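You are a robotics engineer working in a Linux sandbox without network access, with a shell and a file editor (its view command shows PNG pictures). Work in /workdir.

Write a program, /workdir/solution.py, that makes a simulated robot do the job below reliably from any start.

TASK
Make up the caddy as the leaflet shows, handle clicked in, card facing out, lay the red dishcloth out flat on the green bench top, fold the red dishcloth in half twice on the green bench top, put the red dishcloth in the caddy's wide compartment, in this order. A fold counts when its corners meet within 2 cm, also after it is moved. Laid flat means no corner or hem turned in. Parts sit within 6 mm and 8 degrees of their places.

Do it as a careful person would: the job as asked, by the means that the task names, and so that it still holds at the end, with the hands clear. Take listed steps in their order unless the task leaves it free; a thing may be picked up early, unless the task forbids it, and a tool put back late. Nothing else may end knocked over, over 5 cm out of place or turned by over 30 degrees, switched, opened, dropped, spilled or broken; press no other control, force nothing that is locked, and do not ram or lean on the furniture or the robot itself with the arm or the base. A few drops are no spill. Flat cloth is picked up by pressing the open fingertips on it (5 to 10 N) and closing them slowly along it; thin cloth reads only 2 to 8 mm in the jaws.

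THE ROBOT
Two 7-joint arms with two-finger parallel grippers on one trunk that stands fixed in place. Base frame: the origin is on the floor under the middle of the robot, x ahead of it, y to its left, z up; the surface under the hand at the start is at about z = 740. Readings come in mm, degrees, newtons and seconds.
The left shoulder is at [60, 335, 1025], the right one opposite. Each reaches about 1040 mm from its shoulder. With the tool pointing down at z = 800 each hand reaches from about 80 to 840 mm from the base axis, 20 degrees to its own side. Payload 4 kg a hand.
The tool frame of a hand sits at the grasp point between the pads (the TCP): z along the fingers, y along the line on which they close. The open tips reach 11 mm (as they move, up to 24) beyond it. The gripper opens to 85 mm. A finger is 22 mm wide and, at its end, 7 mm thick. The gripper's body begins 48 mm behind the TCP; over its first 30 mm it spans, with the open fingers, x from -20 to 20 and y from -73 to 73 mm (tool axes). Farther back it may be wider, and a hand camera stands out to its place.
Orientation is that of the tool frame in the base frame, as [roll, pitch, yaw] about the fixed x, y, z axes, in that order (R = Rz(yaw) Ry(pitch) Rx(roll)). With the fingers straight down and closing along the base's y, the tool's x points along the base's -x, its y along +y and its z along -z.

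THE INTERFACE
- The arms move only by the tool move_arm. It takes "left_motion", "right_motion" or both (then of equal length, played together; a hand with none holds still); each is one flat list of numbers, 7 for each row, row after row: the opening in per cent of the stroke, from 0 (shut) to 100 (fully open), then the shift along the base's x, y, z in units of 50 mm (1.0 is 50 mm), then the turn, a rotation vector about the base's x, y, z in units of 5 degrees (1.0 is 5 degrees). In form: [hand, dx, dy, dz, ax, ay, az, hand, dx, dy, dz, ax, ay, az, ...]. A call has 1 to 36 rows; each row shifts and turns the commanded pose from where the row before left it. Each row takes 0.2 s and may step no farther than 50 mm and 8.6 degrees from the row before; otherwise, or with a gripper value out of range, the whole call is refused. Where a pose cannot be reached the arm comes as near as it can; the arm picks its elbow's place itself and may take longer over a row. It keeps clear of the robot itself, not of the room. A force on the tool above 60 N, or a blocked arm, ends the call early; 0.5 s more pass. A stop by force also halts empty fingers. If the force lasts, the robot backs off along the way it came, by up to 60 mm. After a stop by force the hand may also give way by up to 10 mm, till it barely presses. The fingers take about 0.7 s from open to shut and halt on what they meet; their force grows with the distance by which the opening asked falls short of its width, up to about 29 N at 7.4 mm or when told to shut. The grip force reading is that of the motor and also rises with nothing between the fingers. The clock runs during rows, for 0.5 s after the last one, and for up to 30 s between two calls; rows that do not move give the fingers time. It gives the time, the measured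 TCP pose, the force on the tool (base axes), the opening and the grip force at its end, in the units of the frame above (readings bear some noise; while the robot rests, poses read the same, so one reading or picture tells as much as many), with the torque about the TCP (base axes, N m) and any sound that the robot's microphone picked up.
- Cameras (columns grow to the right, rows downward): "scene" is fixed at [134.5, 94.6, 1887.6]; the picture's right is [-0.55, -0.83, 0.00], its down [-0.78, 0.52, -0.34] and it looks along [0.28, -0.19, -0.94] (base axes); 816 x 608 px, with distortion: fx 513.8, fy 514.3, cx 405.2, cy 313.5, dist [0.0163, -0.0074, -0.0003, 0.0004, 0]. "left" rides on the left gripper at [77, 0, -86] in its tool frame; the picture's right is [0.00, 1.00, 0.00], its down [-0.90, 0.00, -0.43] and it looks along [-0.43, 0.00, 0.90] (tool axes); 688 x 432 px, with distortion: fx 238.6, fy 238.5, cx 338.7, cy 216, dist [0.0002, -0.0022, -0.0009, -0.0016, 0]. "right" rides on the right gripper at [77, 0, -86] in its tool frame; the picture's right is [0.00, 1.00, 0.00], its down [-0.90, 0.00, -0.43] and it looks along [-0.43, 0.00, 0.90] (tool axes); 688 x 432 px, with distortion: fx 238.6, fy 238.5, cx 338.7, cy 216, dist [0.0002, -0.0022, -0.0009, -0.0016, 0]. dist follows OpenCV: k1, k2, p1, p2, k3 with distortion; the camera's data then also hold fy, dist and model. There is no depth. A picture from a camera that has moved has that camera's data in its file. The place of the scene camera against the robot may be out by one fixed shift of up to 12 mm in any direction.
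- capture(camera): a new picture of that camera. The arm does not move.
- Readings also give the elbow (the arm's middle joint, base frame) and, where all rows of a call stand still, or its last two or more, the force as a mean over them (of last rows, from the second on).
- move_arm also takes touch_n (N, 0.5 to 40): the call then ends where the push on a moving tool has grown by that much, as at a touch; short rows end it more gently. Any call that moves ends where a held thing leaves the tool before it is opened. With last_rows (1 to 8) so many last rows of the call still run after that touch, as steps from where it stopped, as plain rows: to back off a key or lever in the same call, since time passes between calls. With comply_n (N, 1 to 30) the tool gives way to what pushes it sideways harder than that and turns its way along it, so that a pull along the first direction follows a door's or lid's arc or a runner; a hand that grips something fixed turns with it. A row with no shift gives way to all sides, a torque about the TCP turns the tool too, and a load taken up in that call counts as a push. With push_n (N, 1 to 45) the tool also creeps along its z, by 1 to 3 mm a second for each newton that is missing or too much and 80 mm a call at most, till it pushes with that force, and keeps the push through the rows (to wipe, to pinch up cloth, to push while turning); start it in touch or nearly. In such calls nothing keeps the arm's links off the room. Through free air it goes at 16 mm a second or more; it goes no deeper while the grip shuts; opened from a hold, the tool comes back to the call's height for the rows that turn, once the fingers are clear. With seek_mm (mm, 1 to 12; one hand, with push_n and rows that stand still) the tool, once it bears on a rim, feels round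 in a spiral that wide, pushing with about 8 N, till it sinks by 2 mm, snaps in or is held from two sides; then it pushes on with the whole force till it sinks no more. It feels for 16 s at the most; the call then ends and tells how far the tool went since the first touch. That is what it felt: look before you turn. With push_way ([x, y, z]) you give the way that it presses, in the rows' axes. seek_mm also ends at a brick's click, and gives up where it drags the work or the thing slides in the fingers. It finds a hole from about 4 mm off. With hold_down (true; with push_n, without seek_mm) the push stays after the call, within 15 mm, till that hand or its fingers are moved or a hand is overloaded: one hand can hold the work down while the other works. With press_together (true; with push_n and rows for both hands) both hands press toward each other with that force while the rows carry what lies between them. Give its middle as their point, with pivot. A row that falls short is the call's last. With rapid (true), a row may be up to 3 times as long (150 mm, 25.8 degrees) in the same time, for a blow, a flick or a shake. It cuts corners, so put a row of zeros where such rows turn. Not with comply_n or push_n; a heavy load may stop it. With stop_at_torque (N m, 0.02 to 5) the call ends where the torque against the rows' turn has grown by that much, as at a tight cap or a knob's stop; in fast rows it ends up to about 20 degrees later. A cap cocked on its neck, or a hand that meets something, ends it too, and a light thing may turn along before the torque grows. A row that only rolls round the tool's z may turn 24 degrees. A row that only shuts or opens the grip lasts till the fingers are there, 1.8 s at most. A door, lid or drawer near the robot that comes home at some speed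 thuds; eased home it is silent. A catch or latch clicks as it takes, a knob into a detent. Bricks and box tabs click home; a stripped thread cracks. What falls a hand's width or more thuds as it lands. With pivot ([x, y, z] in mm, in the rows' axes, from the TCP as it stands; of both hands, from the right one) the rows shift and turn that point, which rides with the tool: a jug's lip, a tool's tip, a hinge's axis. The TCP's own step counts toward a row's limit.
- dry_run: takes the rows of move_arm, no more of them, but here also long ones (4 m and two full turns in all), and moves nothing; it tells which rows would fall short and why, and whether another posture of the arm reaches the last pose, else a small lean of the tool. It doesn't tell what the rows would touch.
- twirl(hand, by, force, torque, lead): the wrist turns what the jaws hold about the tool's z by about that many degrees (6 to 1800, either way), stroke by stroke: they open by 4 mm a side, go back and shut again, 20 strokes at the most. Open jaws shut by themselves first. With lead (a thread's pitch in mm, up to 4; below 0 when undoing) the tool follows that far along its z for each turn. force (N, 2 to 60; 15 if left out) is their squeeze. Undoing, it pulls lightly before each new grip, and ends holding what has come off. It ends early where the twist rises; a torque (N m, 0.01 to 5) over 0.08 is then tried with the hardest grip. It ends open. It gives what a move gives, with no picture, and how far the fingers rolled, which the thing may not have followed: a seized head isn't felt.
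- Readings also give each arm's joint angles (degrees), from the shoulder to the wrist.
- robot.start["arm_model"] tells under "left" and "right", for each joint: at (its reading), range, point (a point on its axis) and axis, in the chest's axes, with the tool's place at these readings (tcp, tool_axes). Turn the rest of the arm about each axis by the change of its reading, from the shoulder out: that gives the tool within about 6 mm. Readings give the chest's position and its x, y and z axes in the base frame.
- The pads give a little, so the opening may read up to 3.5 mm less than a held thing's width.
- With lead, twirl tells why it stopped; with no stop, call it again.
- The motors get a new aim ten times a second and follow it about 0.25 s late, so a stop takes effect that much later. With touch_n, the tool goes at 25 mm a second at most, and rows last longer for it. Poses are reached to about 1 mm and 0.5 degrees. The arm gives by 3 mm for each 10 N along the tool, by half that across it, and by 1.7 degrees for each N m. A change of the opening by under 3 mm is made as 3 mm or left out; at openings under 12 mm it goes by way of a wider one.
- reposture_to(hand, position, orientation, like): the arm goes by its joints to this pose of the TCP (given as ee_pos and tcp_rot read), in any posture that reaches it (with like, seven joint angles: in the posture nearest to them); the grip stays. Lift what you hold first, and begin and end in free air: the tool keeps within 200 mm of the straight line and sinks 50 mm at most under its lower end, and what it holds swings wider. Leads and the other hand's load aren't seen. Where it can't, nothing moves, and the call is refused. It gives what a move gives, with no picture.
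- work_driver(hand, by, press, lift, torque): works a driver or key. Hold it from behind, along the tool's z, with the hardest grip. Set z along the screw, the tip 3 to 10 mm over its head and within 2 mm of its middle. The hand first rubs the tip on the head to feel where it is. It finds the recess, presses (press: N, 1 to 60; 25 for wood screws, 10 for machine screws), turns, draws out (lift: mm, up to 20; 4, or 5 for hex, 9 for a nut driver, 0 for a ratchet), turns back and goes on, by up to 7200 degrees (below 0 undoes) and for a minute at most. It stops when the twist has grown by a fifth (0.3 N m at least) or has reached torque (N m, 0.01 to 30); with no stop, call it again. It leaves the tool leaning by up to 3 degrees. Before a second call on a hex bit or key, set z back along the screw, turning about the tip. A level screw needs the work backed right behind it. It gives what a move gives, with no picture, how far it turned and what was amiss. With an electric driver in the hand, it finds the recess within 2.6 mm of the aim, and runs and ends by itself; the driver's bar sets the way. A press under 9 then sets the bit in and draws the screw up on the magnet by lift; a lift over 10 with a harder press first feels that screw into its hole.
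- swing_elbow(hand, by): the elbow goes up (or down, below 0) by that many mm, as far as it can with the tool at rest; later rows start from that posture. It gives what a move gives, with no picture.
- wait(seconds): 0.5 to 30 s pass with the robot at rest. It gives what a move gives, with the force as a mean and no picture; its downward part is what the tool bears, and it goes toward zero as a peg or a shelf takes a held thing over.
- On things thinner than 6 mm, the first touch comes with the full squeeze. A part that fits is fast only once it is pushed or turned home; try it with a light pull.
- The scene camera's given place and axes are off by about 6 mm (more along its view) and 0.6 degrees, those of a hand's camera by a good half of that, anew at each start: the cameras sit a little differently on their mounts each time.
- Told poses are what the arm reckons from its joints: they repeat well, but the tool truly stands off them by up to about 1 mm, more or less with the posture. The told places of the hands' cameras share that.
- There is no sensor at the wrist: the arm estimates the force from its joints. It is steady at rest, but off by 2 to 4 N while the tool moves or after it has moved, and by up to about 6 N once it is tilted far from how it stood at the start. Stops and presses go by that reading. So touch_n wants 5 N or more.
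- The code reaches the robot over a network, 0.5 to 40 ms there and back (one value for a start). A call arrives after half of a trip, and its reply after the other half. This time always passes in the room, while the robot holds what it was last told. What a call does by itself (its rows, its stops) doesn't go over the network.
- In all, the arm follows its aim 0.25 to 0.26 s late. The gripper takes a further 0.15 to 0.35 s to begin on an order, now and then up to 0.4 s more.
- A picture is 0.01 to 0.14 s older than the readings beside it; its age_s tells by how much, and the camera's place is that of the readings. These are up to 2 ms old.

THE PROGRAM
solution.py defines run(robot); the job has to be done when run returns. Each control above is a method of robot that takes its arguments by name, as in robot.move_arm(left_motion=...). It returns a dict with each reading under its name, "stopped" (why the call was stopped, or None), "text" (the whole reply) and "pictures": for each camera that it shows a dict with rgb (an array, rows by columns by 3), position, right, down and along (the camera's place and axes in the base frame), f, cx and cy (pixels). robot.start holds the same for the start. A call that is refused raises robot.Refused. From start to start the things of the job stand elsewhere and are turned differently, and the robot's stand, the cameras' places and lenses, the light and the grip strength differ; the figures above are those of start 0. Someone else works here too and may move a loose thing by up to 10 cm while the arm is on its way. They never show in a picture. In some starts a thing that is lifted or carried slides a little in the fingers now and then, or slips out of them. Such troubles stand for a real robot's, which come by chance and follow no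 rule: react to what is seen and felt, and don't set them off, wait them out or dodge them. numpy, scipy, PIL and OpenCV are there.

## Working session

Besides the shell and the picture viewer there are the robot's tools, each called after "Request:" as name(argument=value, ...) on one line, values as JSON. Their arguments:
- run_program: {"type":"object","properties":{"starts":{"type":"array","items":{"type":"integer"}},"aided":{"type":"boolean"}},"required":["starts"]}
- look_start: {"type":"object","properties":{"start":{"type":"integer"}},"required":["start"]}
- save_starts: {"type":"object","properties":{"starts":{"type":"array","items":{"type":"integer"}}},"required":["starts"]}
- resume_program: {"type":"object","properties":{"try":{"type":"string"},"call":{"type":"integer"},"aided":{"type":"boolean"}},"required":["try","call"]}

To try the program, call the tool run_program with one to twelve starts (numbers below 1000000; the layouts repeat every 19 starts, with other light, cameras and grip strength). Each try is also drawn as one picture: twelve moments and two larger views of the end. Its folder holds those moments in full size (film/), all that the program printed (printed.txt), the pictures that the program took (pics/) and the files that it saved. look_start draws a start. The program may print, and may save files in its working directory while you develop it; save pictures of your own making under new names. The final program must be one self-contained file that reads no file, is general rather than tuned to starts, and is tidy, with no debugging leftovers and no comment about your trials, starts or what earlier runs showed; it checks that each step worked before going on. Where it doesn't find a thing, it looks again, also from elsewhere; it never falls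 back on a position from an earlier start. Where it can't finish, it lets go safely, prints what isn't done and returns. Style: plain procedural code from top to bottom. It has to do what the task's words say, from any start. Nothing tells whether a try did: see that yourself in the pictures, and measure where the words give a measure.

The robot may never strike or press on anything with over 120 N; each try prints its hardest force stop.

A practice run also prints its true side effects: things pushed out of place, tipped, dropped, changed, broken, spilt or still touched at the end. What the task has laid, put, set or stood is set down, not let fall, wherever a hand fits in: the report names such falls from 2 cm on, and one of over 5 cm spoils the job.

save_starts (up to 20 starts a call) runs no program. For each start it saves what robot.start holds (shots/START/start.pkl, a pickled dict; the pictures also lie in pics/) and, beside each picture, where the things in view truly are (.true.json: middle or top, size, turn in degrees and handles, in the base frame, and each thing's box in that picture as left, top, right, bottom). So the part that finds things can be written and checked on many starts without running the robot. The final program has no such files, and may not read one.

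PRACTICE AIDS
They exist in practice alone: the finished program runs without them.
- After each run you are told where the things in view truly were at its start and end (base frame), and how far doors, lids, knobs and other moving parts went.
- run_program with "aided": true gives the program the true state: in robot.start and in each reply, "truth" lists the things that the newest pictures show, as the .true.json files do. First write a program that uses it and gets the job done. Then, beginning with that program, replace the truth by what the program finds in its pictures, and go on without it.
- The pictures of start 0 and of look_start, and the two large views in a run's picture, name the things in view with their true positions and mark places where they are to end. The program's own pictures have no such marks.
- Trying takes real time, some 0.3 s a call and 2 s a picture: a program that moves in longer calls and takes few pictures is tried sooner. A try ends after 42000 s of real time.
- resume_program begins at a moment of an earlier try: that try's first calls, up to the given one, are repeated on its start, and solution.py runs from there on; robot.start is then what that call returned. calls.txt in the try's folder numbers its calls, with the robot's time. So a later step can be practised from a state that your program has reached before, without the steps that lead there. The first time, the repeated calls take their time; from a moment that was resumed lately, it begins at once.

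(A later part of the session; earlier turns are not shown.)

```bash
cd /workdir; cat src/d_see_parts.py src/e_assembly.py
```

```text
# ---------------------------------------------------------------- seeing rigid things

def on(place, xy):
    """A point or points of a thing's own frame on the bench; a place is x, y and yaw."""
    xy = np.asarray(xy, float)
    return place[:2] + xy[..., :1] * heading(place[2]) + xy[..., 1:2] * heading(place[2] + 90)


def edge(start, end, outward, drop, spacing=7.0):
    """Samples of a straight edge: point, tangent, outward way, and the height of the side below it."""
    start, end = np.array(start, float), np.array(end, float)
    count = max(2, int(np.linalg.norm(end - start) / spacing))
    return [[*point, *unit(end - start), *outward, drop] for point in np.linspace(start, end, count)]


def box(half_x, half_y, z, drop, corner=3.0):
    ends = [edge((s * half_x, corner - half_y, z), (s * half_x, half_y - corner, z), (s, 0, 0), drop, min(7, half_y / 3))
            for s in (-1, 1)]
    sides = [edge((corner - half_x, s * half_y, z), (half_x - corner, s * half_y, z), (0, s, 0), drop) for s in (-1, 1)]
    return sum(ends + sides, [])


def ring(x, y, z, radius, drop, outward=1):
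    ways = [heading(angle) for angle in range(0, 360, 15)]
    return [[x + radius * w[0], y + radius * w[1], z, *left_of(w), 0, *(outward * w), 0, drop] for w in ways]


def outline_of(name):
    """A thing's edges over its foot, the colour that sets it off, and the contrast to be expected."""
    if name == "caddy":
        edges = [e for e in box(154.3, 104.5, 40, 40, 14) if not (abs(e[0] - 50) < 42 and e[7] > 0)]
        edges += edge((18, 135.2, 36), (82, 135.2, 36), (0, 1, 0), 36, 4)
        for s in (-1, 1):
            edges += edge((50 + s * 36, 114, 36), (50 + s * 36, 131, 36), (s, 0, 0), 36, 4)
        return np.array([e for e in edges if e[0] > -48 or "insert" not in state]), "teal", 0.25
    if name == "insert":
        edges = box(40, 98, 30, 30) + sum((ring(HOLE_X, y, 30, r, 2, -1) for y, r in HOLES.values()), [])
        return np.array(edges), "white", 0.4
    if name == "handle":
        edges = edge((-3, -52, 130), (-3, 52, 130), (0, 0, 1), 0)
        for s in (-1, 1):
            edges += edge((0, s * 91.5, 40), (0, s * 91.5, 80), (0, s, 0), 0, 4)
            edges += edge((-3, s * 60.3, 94), (-3, s * 60.3, 122), (0, s, 0), 0, 4)
            edges += edge((-3, s * 66, 85), (-3, s * 86, 85), (0, 0, 1), 0)
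        return np.array(edges), "teal", 0.3
    if name == "card":
        ends = [edge((x, 0, 38), (x, 0, 50), (np.sign(x), 0, 0), 0, 3) for x in (-45, 45)]
        return np.array(sum(ends, []) + edge((-42, 0, 55), (42, 0, 55), (0, 0, 1), 0)), "pale", 0.2
    edges, colour, contrast = {"brush": (ring(0, 0, 45, 21.5, 3), "wood", 0.1),
                               "tub": (ring(0, 0, 99, 23.5, 20), "white", 0.4),
                               "bottle": (ring(0, 0, 128, 12.3, 10), "white", 0.5),
                               "pad": (box(31, 10, 49, 20), "green", 0.25)}[name]
    return np.array(edges), colour, contrast


def colour_map(picture, colour):
    """How much each pixel has of a colour, measured against the brightness round it."""
    rgb = cv2.GaussianBlur(picture["rgb"].astype(np.float32), (0, 0), 0.7)
    return rgb @ np.float32(COLOURS[colour]) / (cv2.GaussianBlur(rgb.mean(2), (0, 0), 8) + 10)


def placed(edges, place, foot):
    """The points, tangents and outward ways of edges in the base frame."""
    turn = turn_matrix([0, 0, place[2]])
    return edges[:, :3] @ turn.T + [place[0], place[1], foot], edges[:, 3:6] @ turn.T, edges[:, 6:9] @ turn.T


def search(picture, name, foot, near, radius, turn):
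    """The place, within a radius and a turn of another, at which a thing's outline shows best."""
    edges, colour, contrast = outline_of(name)
    image = colour_map(picture, colour)[:picture["free rows"] + 10]
    size = np.linalg.norm(edges[:, :2], axis=1).max()
    step = 4.0 if size > 150 else 1.5
    margin, count = int(size / step) + 4, 2 * int(radius / step) + 1
    half = (margin + count // 2) * step
    plans, best = {}, (-1.0, near)

    def window(point):
        z = round(point[2])
        if z not in plans:
            plans[z] = plan_view(picture, image, near, half, z, step, np.nan)
        j, i = margin + np.round(point[:2] / step).astype(int)
        return plans[z][i:i + count, j:j + count]

    for yaw in near[2] + np.linspace(-turn, turn, 2 * int(np.radians(turn) * size / step / 2) + 1):
        points, _, outward = placed(edges[::1 + len(edges) // 80], [0, 0, yaw], foot)
        steps = [window(p - 1.6 * step * w) - window(p + 1.6 * step * w) for p, w in zip(points, outward)]
        score = np.nan_to_num(np.clip(np.array(steps) / contrast, -1, 1)).mean(0)
        i, j = np.unravel_index(score.argmax(), score.shape)
        if score[i, j] > best[0]:
            best = score[i, j], np.array([*(near[:2] + step * (np.array([j, i]) - count // 2)), yaw])
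    return best[1]


def find_edges(picture, image, edges, place, foot, reach, contrast):
    """For the edges that the camera sees free: which they are, their normals, and the pixels where they lie."""
    points, tangent, outward = placed(edges, place, foot)
    pixels = project(picture, points)
    normal = (project(picture, points + tangent) - pixels)[:, ::-1] * [1, -1]
    normal *= np.sign(np.sum(normal * (project(picture, points + outward) - pixels), 1))[:, None]
    normal /= np.linalg.norm(normal, axis=1)[:, None] + 1e-9
    to_camera = picture["position"] - points
    free = edges[:, 9] * np.sum(to_camera * outward, 1) < 0.6 * to_camera[:, 2]
    free &= (np.abs(pixels[:, 0] - picture["cx"]) < 330) & (pixels[:, 1] > 5) & (pixels[:, 1] < picture["free rows"])
    ticks = np.arange(-reach - 1, reach + 1.1, 0.25)
    lines = (pixels[:, None] + ticks[:, None] * normal[:, None]).astype(np.float32)
    profile = cv2.remap(image, lines[..., 0], lines[..., 1], cv2.INTER_CUBIC)
    fall, ticks = profile[:, :-8] - profile[:, 8:], ticks[4:-4]
    peak = fall.argmax(1)
    weights = np.clip(fall - 0.7 * fall.max(1)[:, None], 1e-9, None) * (np.abs(ticks - ticks[peak, None]) < 2)
    seen = free & (fall.max(1) > 0.3 * contrast) & (peak > 0) & (peak < len(ticks) - 1)
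    offset = weights @ ticks / weights.sum(1)
    return seen, normal[seen], (pixels + offset[:, None] * normal)[seen], free


def fit(pictures, name, foot, place, calibrate=False):
    """Fits a thing's outline to pictures: its place, the share of agreeing edges on its worst axis, and the camera's mount."""
    edges, colour, contrast = outline_of(name)
    images = [colour_map(picture, colour) for picture in pictures]
    leeway = np.array([200, 200, 50, 1.0] + ([3, 3, 3, 0.2, 0.2, 0.2] if calibrate else []))
    change = np.zeros(len(leeway))

    def views(change):
        return [remounted(picture, change[4:]) if calibrate else picture for picture in pictures]

    def misses(change):
        points = placed(edges, place + change[:3], foot)[0]
        return np.concatenate([np.sum((project(view, points[seen]) - pixels) * normal, 1) + change[3]
                               for view, (seen, normal, pixels, _) in zip(views(change), found)])

    for reach in (9, 6, 3, 2) if calibrate else (5, 3, 2):
        found = [find_edges(view, image, edges, place + change[:3], foot, reach, contrast)
                 for view, image in zip(views(change), images)]
        change = least_squares(lambda c: np.append(misses(c), c / leeway), change, loss="soft_l1", f_scale=0.3).x
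    facing = np.abs(edges[:, 6:9])
    agreeing = (np.abs(misses(change)) < 1) @ np.concatenate([facing[f[0]] for f in found])
    due = np.maximum(sum(f[3] @ facing for f in found), facing.sum(0) / 4)
    return place + change[:3], min(agreeing[due > 0] / due[due > 0]), change[4:]


def spot(picture, name, foot, near, radius, turn):
    """A thing's place in a picture, or None where it does not show well; of two likely places, the nearer counts."""
    turn = 0 if name in HOLES else turn
    fits = [fit([picture], name, foot, search(picture, name, foot, near, *leeway), not picture["calibrated"])
            for leeway in ((15, min(turn, 6)), (radius, turn))]
    place, share, _ = max(fits, key=lambda found: found[1] - np.linalg.norm((found[0] - near)[:2]) / 1000)
    print("spot", name, place, "%.2f" % share, ERR(name, place))  #D
    if name in HOLES:
        place[2] = near[2]
    return place if share > 0.55 else None


def caddy_unmoved():
    """Whether those edges of the caddy that the left hand has in view are where they were."""
    edges, colour, contrast = outline_of("caddy")
    picture = take("left")
    seen, _, _, free = find_edges(picture, colour_map(picture, colour), edges, state["caddy"], BENCH_Z, 3, contrast)
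    print("unmoved", seen.sum(), free.sum())  #D
    return seen.sum() > 0.4 * free.sum() + 2


def locate(hand, name, foot, near):
    """Finds a thing from above, with a held part kept high; where it does not show, from higher up and other sides."""
    aim, turn, z = VIEWS[name]
    z = max(z, here(hand)[2]) if hand in state["holds"] else z
    height = foot + outline_of(name)[0][:, 2].mean()
    views = [(0, 0, 100, 15), (0, 90, 170, 60), (-45, 60, 170, 90), (45, 60, 170, 90)]
    for _ in range(6):
        swing, rise, radius, leeway = views[0]
        picture = look(hand, [*on(near, aim), height], z + rise, near[2] + turn + swing)
        place = spot(picture, name, foot, near, radius, leeway)
        if place is None:
            views = views[1:] + views[:1]
        elif rise or np.linalg.norm((place - near)[:2]) > 25:
            near, views = place, sorted(views, key=lambda view: view[1])
        else:
            return place
    raise Trouble(f"the {name} is not to be seen")


def calibrate(hand, caddy):
    """Finds how a hand's camera sits on its mount, and the caddy's place, from five views of its rim."""
    views = [((0, 100), 960, 180), ((0, -60), 1000, 180), ((0, -10), 930, 90), ((0, 60), 960, 10), ((50, 90), 910, 110)]
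    for _ in range(3):
        pictures = [look(hand, [*(caddy[:2] + shift), BENCH_Z + 40], z, 180 + SIDE_OF[hand] * (yaw - 180))
                    for shift, z, yaw in views]
        place, share, mount = fit(pictures, "caddy", BENCH_Z, caddy, calibrate=True)
        print("calibrate", hand, place, "%.2f" % share, mount, ERR("caddy", place))  #D
        if share > 0.7:
            state["mount"][hand] = mount
            return place
        caddy = locate(hand, "caddy", BENCH_Z, caddy)
    raise Trouble("the caddy is not to be seen")


def bench_corner(picture):
    """The bench top's front right corner, a finger's breadth inside of where its green begins."""
    def first_rise(slope):
        return np.flatnonzero(slope > 0.4 * slope.max())[0] + 15

    red, green, blue = np.moveaxis(picture["rgb"].astype(np.float32) + 20, 2, 0)
    middle, half = np.array([400, -400]), 400
    plan = plan_view(picture, np.log(green * green / (red * blue)), middle, half, BENCH_Z)
    along_y, along_x = np.gradient(cv2.GaussianBlur(np.clip(plan, 0, 0.25), (0, 0), 4))
    front = 170 + first_rise(np.median(along_x[400:750, 170:450], 0))
    return middle - half + [front, 100 + first_rise(np.median(along_y[100:500, front + 20:front + 250], 1))]


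# ---------------------------------------------------------------- moving the caddy

def survey(hand, name, foot, near, turn):
    """Finds a large thing from high above its side of the bench; gives its place and the picture."""
    for shift in ((0, 0), (50, 0), (-40, 80), (0, -100)):
        picture = look(hand, [*(near[:2] + shift), BENCH_Z], 1080, 180)
        place = spot(picture, name, foot, near, 220, turn)
        if place is not None:
            return place, picture
    raise Trouble(f"the {name} is not to be seen")


def slide_caddy(path, hold):
    """Slides the caddy over the bench top with the right hand, from the first place of a path to its last."""
    point, z, wide = hold
    steps = [p for a, b in zip(path, path[1:]) for p in np.linspace(a, b, 2 + int(abs(b[2] - a[2]) / 10))]
    turn = min(range(-810, 811, 180),
               key=lambda t: max(abs(p[2] + t - easy_yaw("right", on(p, point))) for p in steps))
    poses = [pose(on(p, point), z + 2, p[2] + turn) for p in steps]
    set_opening("right", min(85, wide + 25))
    go_to("right", shifted(poses[0], dz=42), 950)
    move("right", shifted(poses[0], dz=-2), touch_n=10)
    grip("right", 0)
    print("caddy grip", width("right"), here("right") - poses[0])  #D
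    if abs(width("right") - wide) < 4:
        move("right", *poses, speed=120, turn=30)
        move("right", shifted(poses[-1], dz=-2))
    grip("right", min(85, wide + 25))
    move("right", shifted(here("right"), dz=50))
    travel("right", at_height(here("right"), 950))


def bring_caddy(goal, hold, turn_at=None):
    """Brings the caddy to a place, turning it clear of the cloth, and checks that it stands there."""
    for _ in range(4):
        caddy = state["caddy"] = locate("right", "caddy", BENCH_Z, state["caddy"])
        goal = np.append(goal[:2], caddy[2] + wrap(goal[2] - caddy[2] + 10) - 10)
        if np.linalg.norm((goal - caddy)[:2]) < 15 and abs(goal[2] - caddy[2]) < 4:
            caddy[2] = wrap(caddy[2])
            return
        turning = turn_at is not None and abs(goal[2] - caddy[2]) > 10
        detour = [np.append(turn_at, caddy[2]), np.append(turn_at, goal[2])] if turning else []
        slide_caddy([caddy, *detour, goal], hold)
        state["caddy"] = goal
    raise Trouble("the caddy could not be moved")


def heap_edge(picture):
    """How far to the right the cloth reaches."""
    cloth = see_cloth(picture, [state["front"] + 230, 30])
    if cloth is None:
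        raise Trouble("the dishcloth is not to be seen")
    print("heap", cloth["outline"].min(0), cloth["outline"].max(0))  #D
    state["cloth"] = cloth["middle"]
    return cloth["outline"][:, 1].min()


def set_caddy_beside_cloth(edge, yaw, hold):
    """Stands the caddy at a yaw just clear of the cloth, where the left arm reaches it; gives the cloth's edge."""
    front = state["front"]
    for _ in range(3):
        turn_at = [front + 155, min(state["caddy"][1] - 40, edge - 215)]
        bring_caddy(np.array([front + 150, edge - 180, yaw]), hold, turn_at)
        edge = heap_edge(look("right", [front + 220, edge - 130, BENCH_Z], 1080, 180))
        if edge - state["caddy"][1] > 160:
            rest("right")
            return edge
    raise Trouble("the dishcloth does not come clear of the caddy")


# ---------------------------------------------------------------- making up the caddy

def hold_pose(name, place, foot, lean):
    """The left hand's pose when it holds a part that stands at a place."""
    part = PARTS[name]
    xy = on(place, part["tips"])
    yaw = nearest_yaw("left", xy, place[2] + part["turn"], 360, easy_yaw("left", xy))
    p = pose(xy, foot + part["tips"][2], yaw, -lean * heading(yaw))
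    p[:3] -= TIP * tool_axes(p)[:, 2]
    return p


def look_at_seat(name):
    """Finds anew what takes a part: the insert for the round things, the caddy for the rest."""
    base = "insert" if name in HOLES else "caddy"
    state[base] = locate("left", base, CADDY_Z if name in HOLES else BENCH_Z, state[base])


def home_of(name):
    """A part's place in the caddy and the height of its foot."""
    base, home = state["insert" if name in HOLES else "caddy"], PARTS[name]["home"]
    return np.append(on(base, home), base[2]), CADDY_Z + home[2]


def lean_for(name, place):
    """The lean of the grip that suits the arm both where the part stands and over its place in the caddy."""
    def strain(lean):
        near = stretch_of("left", hold_pose(name, place, TRAY_Z, lean))
        far = stretch_of("left", shifted(hold_pose(name, *home_of(name), lean), dz=60))
        return abs(lean - PARTS[name]["lean"]) + 5 * max(0, 252 - near) + max(0, far - 688)
    return min(range(-30, 36), key=strain)


def carry_height(name):
    return CLEAR_Z + PARTS[name]["tips"][2] + TIP


def let_go_of(name):
    grip("left", PARTS[name]["width"] + 14)
    move("left", shifted(here("left"), dz=35), speed=80)
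    travel("left", at_height(here("left"), 940))


def pick_up(name, p):
    """Grips a part and lifts it clear; tells whether it is in the jaws."""
    wide = PARTS[name]["width"]
    set_opening("left", min(85, wide + 22))
    go_to("left", shifted(p, dz=35))
    move("left", p, touch_n=8)
    grip("left", 0)
    print("grip", name, width("left"), here("left") - p)  #D
    if abs(width("left") - wide) > 4 or width("left") < 0.3 or here("left")[2] > p[2] + 6:
        grip("left", min(85, wide + 22))
        travel("left", at_height(here("left"), 940))
        return False
    state["holds"]["left"] = wide / 3
    move("left", shifted(p, dz=35), speed=60)
    travel("left", at_height(p, carry_height(name)))
    return True


def carry_to_seat(name, lean):
    """Carries a held part over its seat, keeping well in from the bench's edge; gives the pose in which it sits."""
    start, end = here("left"), at_height(hold_pose(name, *home_of(name), lean), carry_height(name))
    stations = [start + share * (end - start) for share in (0.2, 0.8)]
    travel("left", *[shifted(p, max(0, state["front"] + 130 - p[0]) * AHEAD) for p in stations], end)
    if not caddy_unmoved():
        state["caddy"] = locate("left", "caddy", BENCH_Z, state["caddy"])
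        if name in HOLES:
            look_at_seat(name)
    return hold_pose(name, *home_of(name), lean)


def lower_into_seat(name, p):
    """Lowers a held part into its seat, feeling round for it where it meets the rim; tells whether it went in."""
    depth = PARTS[name]["depth"]
    go_to("left", shifted(p, dz=depth + 25), carry_height(name))
    if name in HOLES:
        shifts = [d * heading(p[3] + angle) for d, angle in ((0, 0), (2, 0), (2, 180), (2, 90), (2, 270), (4, 0), (4, 180))]
    else:
        way = heading(p[3] + (0 if name in ("insert", "pad") else 90))
        shifts = [d * way for d in ((0, 2) if name == "insert" else (0, 1.5, -1.5, 3, -3))]
    for shift in shifts:
        aim = shifted(p, shift)
        move("left", shifted(aim, dz=depth + 12), speed=60)
        move("left", shifted(aim, dz=-3), speed=15, touch_n=6)
        print("seat", name, here("left") - p, force("left"), TRUE(name))  #D
        if here("left")[2] < p[2] + depth - 12:
            return True
        move("left", at_height(here("left"), p[2] + depth + 12), speed=60)
    return False


def click_in():
    """Pushes the handle down, harder each time, until its catches are heard to take."""
    for _ in range(4):
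        if not state["clicked"]:
            move("left", shifted(here("left"), dz=-10), speed=10, touch_n=12)
            print("push", here("left"), force("left"), state["clicked"])  #D
    return state["clicked"]


def set_back(name, p):
    go_to("left", shifted(p, dz=45), carry_height(name))
    move("left", shifted(p, dz=-2), speed=20, touch_n=6)
    let_go_of(name)


def fell_into_seat(name, lean):
    """Whether a part that has left the fingers was already so deep in its seat that it can only have gone home."""
    offset = here("left") - hold_pose(name, *home_of(name), lean)
    return name != "handle" and np.linalg.norm(offset[:2]) < 6 and offset[2] < PARTS[name]["depth"] - 10


def install(name):
    """Takes a part from the tray to its place; one that slips or will not go in is found and gripped anew."""
    print("=====", name)  #D
    x, y, turn = PARTS[name]["tray"]
    place = np.append(on(state["tray"], (x, y)), state["tray"][2] + turn)
    for _ in range(6):
        look_at_seat(name)
        place = locate("left", name, TRAY_Z, place)
        lean = lean_for(name, place)
        source = hold_pose(name, place, TRAY_Z, lean)
        state.update(clicked=False, taken=(name, source))
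        try:
            if not pick_up(name, source):
                continue
            if not lower_into_seat(name, carry_to_seat(name, lean)) or (name == "handle" and not click_in()):
                set_back(name, source)
                continue
        except Slipped:
            print("SLIPPED", here("left"), TRUE(name))  #D
            if not fell_into_seat(name, lean):
                place += (here("left") - source)[[0, 1, 3]]
                grip("left", PARTS[name]["width"] + 14)
                continue
        let_go_of(name)
        print("home", name, "lean", lean, TRUE(name))  #D
        if name != "insert":
            return
        home, foot = home_of(name)
        place = state["insert"] = locate("left", name, foot, home)
        if np.linalg.norm((place - home)[:2]) < 6:
            return
    raise Trouble(f"the {name} does not go into its place")


def survey_bench():
    """Finds the tray, the caddy, the bench's edges and the cloth; gives how far to the right the cloth reaches."""
    for hand in HANDS:
        ready_arm(hand)
    state["tray"], _ = survey("left", "insert", TRAY_Z, np.array([470.0, 380.0, 0.0]), 40)
    caddy, picture = survey("right", "caddy", BENCH_Z, np.array([480.0, -230.0, 0.0]), 180)
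    state["caddy"] = calibrate("right", caddy)
    picture = remounted(picture, state["mount"]["right"])
    state["front"], state["right end"] = bench_corner(picture)
    print("bench", state["front"], state["right end"])  #D
    return heap_edge(picture)


def park_caddy():
    """Stands the caddy at the right end of the bench and notes the room that is then free for the cloth."""
    rest("left")
    bring_caddy(np.array([state["front"] + 165, max(state["right end"] + 130, -460), 0]), BY_POCKET)
    state["tray edge"] = on(state["tray"], [(95, -110), (-195, -110)])[:, 1].min()
    state["middle"] = np.array([state["front"] + 180, (state["tray edge"] + state["caddy"][1] + 135) / 2])


def make_up_caddy():
    edge = set_caddy_beside_cloth(survey_bench(), -90, BY_CHANNEL)
    state["caddy"] = calibrate("left", state["caddy"])
    for name in PARTS:
        if name == "pad":
            rest("left")
            set_caddy_beside_cloth(edge, 0, BY_POCKET)
        install(name)
    park_caddy()
```

```bash
cd /workdir; cat src/f_see_cloth.py
```

```text
# ---------------------------------------------------------------- seeing the cloth

def disc(radius):
    return cv2.getStructuringElement(cv2.MORPH_ELLIPSE, (2 * radius + 1, 2 * radius + 1))


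def cloth_colours(picture):
    """Each pixel's redness against the bench, and whether it belongs to the cloth."""
    rgb = cv2.GaussianBlur(picture["rgb"].astype(np.float32), (0, 0), 0.7) + 4
    redness = np.log(rgb[..., 0] / rgb[..., 1])
    blueness = np.log(rgb[..., 2] / rgb[..., 1])
    bench = (redness < -0.03) & (redness > -0.4) & (rgb[..., 1] > 60)
    bench_red, bench_blue = (np.median(c[bench]) if bench.any() else 0.0 for c in (redness, blueness))
    redness, blueness = redness - bench_red, blueness - bench_blue
    red = (redness > 0.6) & (blueness > -0.2 * redness + 0.02) & (rgb[..., 0] > 50)
    red = cv2.morphologyEx(red.astype(np.uint8), cv2.MORPH_OPEN, disc(1))
    pale = (redness > 0.18) & (blueness > -0.06 - 0.3 * redness) & (rgb[..., 0] > 60)
    mask = (red > 0) | (pale & (cv2.dilate(red, disc(14)) > 0))
    return redness, mask.astype(np.float32)


def see_cloth(picture, middle, z=BENCH_Z + 2, half=320):
    """The cloth from above: its outline, its whole red checks and those of its own corners that lie clear."""
    redness, mask = (plan_view(picture, image, middle, half, z) for image in cloth_colours(picture))
    mask = cv2.morphologyEx((mask > 0.5).astype(np.uint8), cv2.MORPH_CLOSE, disc(6))
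    found = cv2.findContours(cv2.morphologyEx(mask, cv2.MORPH_OPEN, disc(1)), cv2.RETR_EXTERNAL, cv2.CHAIN_APPROX_NONE)[0]
    if not found or max(map(cv2.contourArea, found)) < 2500:
        return None
    contour = max(found, key=cv2.contourArea)
    mask = cv2.fillPoly(np.zeros_like(mask), [contour], 1)
    origin = np.asarray(middle[:2], float) - half
    cloth = {"outline": contour[::-1, 0] + origin, "mask": mask, "redness": redness, "origin": origin,
             "area": float(mask.sum()), "middle": np.argwhere(mask).mean(0)[::-1] + origin}
    red = (redness > np.mean(np.percentile(redness[mask > 0], [15, 70]))) & (mask > 0)
    red = cv2.morphologyEx(red.astype(np.uint8), cv2.MORPH_OPEN, disc(2))
    quads = [quad_of(c[:, 0] + origin) for c in cv2.findContours(red, cv2.RETR_EXTERNAL, cv2.CHAIN_APPROX_NONE)[0]]
    cloth["checks"] = [quad for quad in quads if quad is not None]
    corners = [corner for quad in cloth["checks"] for corner in own_corners(cloth, quad)]
    cloth["corners"] = sorted((c for c in corners if c["flaw"] < 13 and in_view(picture, c["tip"] - 10 * c["inward"])),
                              key=lambda corner: corner["flaw"])
    cloth["whole"] = in_view(picture, cloth["outline"])
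    cloth["all corners"] = corners  #D
    return cloth


def in_view(picture, points):
    points = np.atleast_2d(points)
    column, line = project(picture, np.column_stack([points, np.full(len(points), BENCH_Z)])).T
    return bool(np.all((np.abs(column - picture["cx"]) < 325) & (line > 4) & (line < picture["free rows"] + 4)))


def fit_line(points):
    middle = points.mean(0)
    return middle, np.linalg.svd(points - middle, full_matrices=False)[2][0]


def crossing(line, other_line):
    (a, way_a), (b, way_b) = line, other_line
    return a + way_a * np.linalg.lstsq(np.stack([way_a, -way_b], 1), b - a, rcond=None)[0][0]


def quad_of(points):
    """The four corners of a red patch, anticlockwise, if it is a whole check."""
    middle, size, turn = cv2.minAreaRect(points.astype(np.float32))
    if min(size) < 0.7 * CHECK or max(size) > 1.35 * CHECK:
        return None
    bearing = np.degrees(np.arctan2(*(points - middle).T[::-1]))
    sides = [points[np.abs(wrap(bearing - turn - 90 * k)) < 33] for k in range(4)]
    if min(map(len, sides)) < 5:
        return None
    lines = [fit_line(side) for side in sides]
    quad = np.array([crossing(lines[k - 1], lines[k]) for k in range(4)])
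    stray = [abs(cv2.pointPolygonTest(quad.astype(np.float32), tuple(p), True)) for p in points[::4]]
    return quad if np.mean(stray) < 1.3 else None


def read_at(cloth, name, points):
    """The values of one of the cloth's maps at places on the bench."""
    at = np.clip(np.round(points - cloth["origin"]).astype(int), 0, len(cloth[name]) - 1)
    return cloth[name][at[..., 1], at[..., 0]]


def own_corners(cloth, quad):
    """The corners of a check at which the cloth ends on two sides, just as the weave's pattern does."""
    beyond = np.arange(0.5, 24)
    ends = []
    for k in range(4):
        a, b = quad[k - 1], quad[k]
        outward = unit(a + b - quad[k - 2] - quad[k - 3])
        cover = read_at(cloth, "mask", np.linspace(a, b, 12)[1:-1, None] + beyond[:, None] * outward)
        ends.append(min(((cover != (beyond < hem + 1)).sum(1).mean(), hem) for hem in (1.0, STRIPE)))
    corners = []
    for k in range(4):
        (miss_a, hem_a), (miss_b, hem_b) = ends[k], ends[(k + 1) % 4]
        edges = [quad[k - 1] - quad[k], quad[(k + 1) % 4] - quad[k]]
        ways = [unit(edge) for edge in edges]
        flaw = miss_a + miss_b + 12 * abs(ways[0] @ ways[1]) + sum(abs(np.linalg.norm(e) - CHECK) for e in edges) / 2
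        if max(miss_a, miss_b) < 5:
            corners.append({"tip": quad[k] - hem_b * ways[0] - hem_a * ways[1], "ways": ways, "flaw": flaw,
                            "inward": unit(ways[0] + ways[1]), "pale": [hem_a == STRIPE, hem_b == STRIPE]})
    return corners


def tip_of(cloth, way=None):
    """The outline's outermost point, along a way if one is given, and the way from it into the cloth."""
    offsets = cloth["outline"] - cloth["middle"]
    tip = cloth["outline"][np.argmax(np.linalg.norm(offsets, axis=1) if way is None else offsets @ way)]
    points = np.argwhere(cloth["mask"])[:, ::-1] + cloth["origin"] - tip
    return {"tip": tip, "inward": unit(points[np.linalg.norm(points, axis=1) < 70].mean(0))}


def free_hem(cloth, corner):
    """Of the two hems at a corner the one that lies free farther: that length, its way, and the way into the cloth."""
    hems = []
    for way, into in (corner["ways"], corner["ways"][::-1]):
        line = corner["tip"] + np.arange(20, 140)[:, None] * way
        free = read_at(cloth, "mask", line + 8 * into) > read_at(cloth, "mask", line - 8 * into)
        hems.append((20 + np.argmin(np.append(free, False)), way, into))
    return max(hems, key=lambda hem: hem[0])


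def border_of(cloth):
    """The outline at every millimetre: its points, their ways along, and how well these agree with the weave."""
    points = gaussian_filter(cloth["outline"], (2, 0), mode="wrap")
    travelled = np.cumsum(np.linalg.norm(points - np.roll(points, 1, 0), axis=1))
    points = np.stack([np.interp(np.arange(travelled[-1]), travelled, axis) for axis in points.T], 1)
    ways = np.array([unit(step) for step in np.roll(points, -14, 0) - np.roll(points, 14, 0)])
    along_y, along_x = np.gradient(cv2.GaussianBlur(cloth["redness"], (0, 0), 1.5))
    slope = (along_x + 1j * along_y) * cv2.erode(cloth["mask"], disc(6))
    cloth["weave"] = gaussian_filter(slope ** 4 / (np.abs(slope) ** 2 + 1e-9), 12) / (gaussian_filter(np.abs(slope) ** 2, 12) + 1e-9)
    weave = read_at(cloth, "weave", points + 18 * left_of(ways.T).T)
    return points, ways, (weave / (ways @ [1, 1j]) ** 4).real


def hems_of(cloth):
    """The long, smooth pieces of the outline that run with the weave, each with a pinch near either end."""
    points, ways, agreement = border_of(cloth)
    bend = 1 - np.sum(np.roll(ways, 14, 0) * np.roll(ways, -14, 0), 1)
    bend = gaussian_filter(bend, 3, mode="wrap")
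    breaks = np.flatnonzero((bend > 0.42) & (bend > np.roll(bend, 1)) & (bend >= np.roll(bend, -1)))
    hems = []
    for first, last in zip(breaks, np.roll(breaks, -1)):
        piece = (first + np.arange((last - first - 1) % len(points) + 2)) % len(points)
        gains = np.where(np.minimum(np.arange(len(piece)), np.arange(len(piece))[::-1]) < 16, 0.2, agreement[piece] - 0.05)
        total = np.cumsum(gains)
        end = np.argmax(total - np.minimum.accumulate(total))
        piece = piece[np.argmin(total[:end + 1]):end + 1]
        if not 150 < len(piece) < 1.15 * SIDE or agreement[piece].mean() < 0.25:
            continue
        pinches = [pinch_by_hem(cloth, points[piece[::sign]], sign) for sign in (1, -1)]
        if None not in pinches and np.linalg.norm(pinches[0]["place"] - pinches[1]["place"]) > 112:
            hems.append({"pinches": pinches, "into": left_of(unit(points[piece[-1]] - points[piece[0]])),
                         "length": min(len(piece) + 8, SIDE) - sum(pinch["inset"] for pinch in pinches),
                         "worth": len(piece) * (0.6 + 0.5 * agreement[piece].mean()) + 35 * sum(p["corner"] for p in pinches)})
    return hems


def pinch_by_hem(cloth, run, sign):
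    """The first place along a piece of outline where both fingers stand on the cloth and leave a flap outside."""
    for corner in cloth["corners"]:
        if np.linalg.norm(corner["tip"] - run[0]) < 22:
            into, along = sorted(corner["ways"], key=lambda way: way @ (run[60] - run[10]))
            into = unit(into + sign * left_of(unit(run[80] - run[10])))
            return {"place": corner["tip"] + 15 * along + 39 * into, "into": into, "inset": 15, "corner": True}
    for inset in range(15, 70, 3):
        along = unit(run[inset + 45] - run[max(inset - 15, 12)])
        into = sign * left_of(along)
        soles = run[inset] + np.arange(14, 68)[:, None, None] * into + np.array([-12, 0, 12])[:, None] * along
        if read_at(cloth, "mask", soles).all():
            return {"place": run[inset] + 39 * into, "into": into, "inset": inset, "corner": False}
    return None


def place_by_corner(cloth, corner):
    """A place to pinch near a corner, and the way along which the fingers close there."""
    _, along, into = free_hem(cloth, corner) if "ways" in corner else (0, corner["inward"], np.zeros(2))
    return corner["tip"] + 39 * along + 15 * into, along


def place_on_top(cloth):
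    """A place on the flat top of folded cloth, towards its near right corner, and the way of the weave there."""
    quad = min(cloth["checks"], key=np.sum)
    inward = cloth["middle"] - quad.mean(0)
    along = max((unit(side) for side in quad - np.roll(quad, 1, 0)), key=lambda way: way @ (inward + 30 * AHEAD))
    return quad.mean(0) + 22 * along, along


def place_by_tail(cloth, tip):
    """A place at the outline a hand's breadth from a tip, on the side that looks most like a hem, and the way along."""
    points, ways, agreement = border_of(cloth)
    sides = [(np.argmin(np.linalg.norm(points - tip, axis=1)) + sign * np.arange(50, 111)) % len(points) for sign in (1, -1)]
    k = max(sides, key=lambda side: agreement[side].mean() + ways[side[8]] @ ways[side[-8]])[30]
    return points[k] + 15 * left_of(ways[k]), ways[k]


def lies_flat(cloth):
    """Whether all checks show whole and all four corners lie clear, a side's length from each other."""
    tips = np.array([corner["tip"] for corner in cloth["corners"]]).reshape(-1, 2)
    sides = [np.linalg.norm(a - b) for k, a in enumerate(tips) for b in tips[:k]]
    errors = [np.abs(np.linalg.norm(quad - np.roll(quad, 1, 0), axis=1) - CHECK).max() for quad in cloth["checks"]]
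    print("flat?", np.sort(sides), len(errors), max(errors, default=0)); TC()  #D
    return len(tips) == 4 and min(sides) > SIDE - 14 and len(errors) == 36 and max(errors) < 9


def rectangle_of(cloth, towards):
    """The rectangle round the cloth: its middle, its axis nearest to a way, its length along and across that."""
    middle, size, turn = cv2.minAreaRect(cloth["outline"].astype(np.float32))
    quarters = int(round(wrap(angle_of(towards) - turn) / 90))
    return np.array(middle), heading(turn + 90 * quarters), np.roll(size, quarters)


def section(cloth, point, way):
    """The cloth along a line: the distances from the point at which it lies, and its redness there."""
    ticks = np.arange(-220, 221)
    band = point + ticks[:, None, None] * way + np.arange(-7, 8)[:, None] * left_of(way)
    inside = np.flatnonzero(read_at(cloth, "mask", band).mean(1) > 0.5)
    if len(inside) < 60:
        raise Setback("the dishcloth does not lie as expected")
    span = slice(inside[0], inside[-1] + 1)
    return ticks[span], read_at(cloth, "redness", band).mean(1)[span]


def half_way(cloth, point, way):
    """The weave's middle on a line across the cloth; it borders the fourth stripe from the pale hem."""
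    ticks, redness = section(cloth, point, way)
    sign = 1 if redness[3:9].mean() < redness[-9:-3].mean() else -1
    near = np.abs(ticks - ticks.mean() - sign * STRIPE / 2) < 22
    paleness = np.clip((redness[near].max() + redness[near].min()) / 2 - redness[near], 0, None)
    return point + way * (np.average(ticks[near], weights=paleness) - sign * STRIPE / 2)


def fold_line(cloth, way):
    """The two ends, right and left, of the line on which the cloth folds in half along a way."""
    middle, way, size = rectangle_of(cloth, way)
    right, left = (half_way(cloth, middle + side * (size[1] / 2 - 28) * left_of(way), way) for side in (-1, 1))
    ticks, _ = section(cloth, (right + left) / 2, unit(left - right))
    return [(right + left) / 2 + end * unit(left - right) for end in (ticks[0] + 1, ticks[-1] - 1)]


def jut_of(cloth):
    """How far the lower layers reach out beyond the top one at the near right corner, going by the top one's stripes."""
    middle, way, _ = rectangle_of(cloth, AHEAD)
    ways = np.array([way, left_of(way)])
    offsets = (cloth["outline"] - middle) @ ways.T
    corner = middle + offsets[(offsets < 0).all(1)].min(0) @ ways
    ticks = np.arange(85)[:, None]
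    patch = read_at(cloth, "redness", corner + ticks[:, None] * ways[0] + ticks * ways[1])
    juts = []
    for lines in (patch[:, 15:65], patch[15:65].T):
        redness = gaussian_filter(np.median(lines, 1), 3)
        stripe = 36 + redness[36:].argmin()
        pale_hem = stripe > 50 and redness[stripe - 47] < (redness[stripe] + redness[stripe - 24]) / 2
        juts.append(max(0, stripe - CHECK - STRIPE / 2 - pale_hem * STRIPE))
    print("juts", juts)  #D
    return np.hypot(*juts)
```

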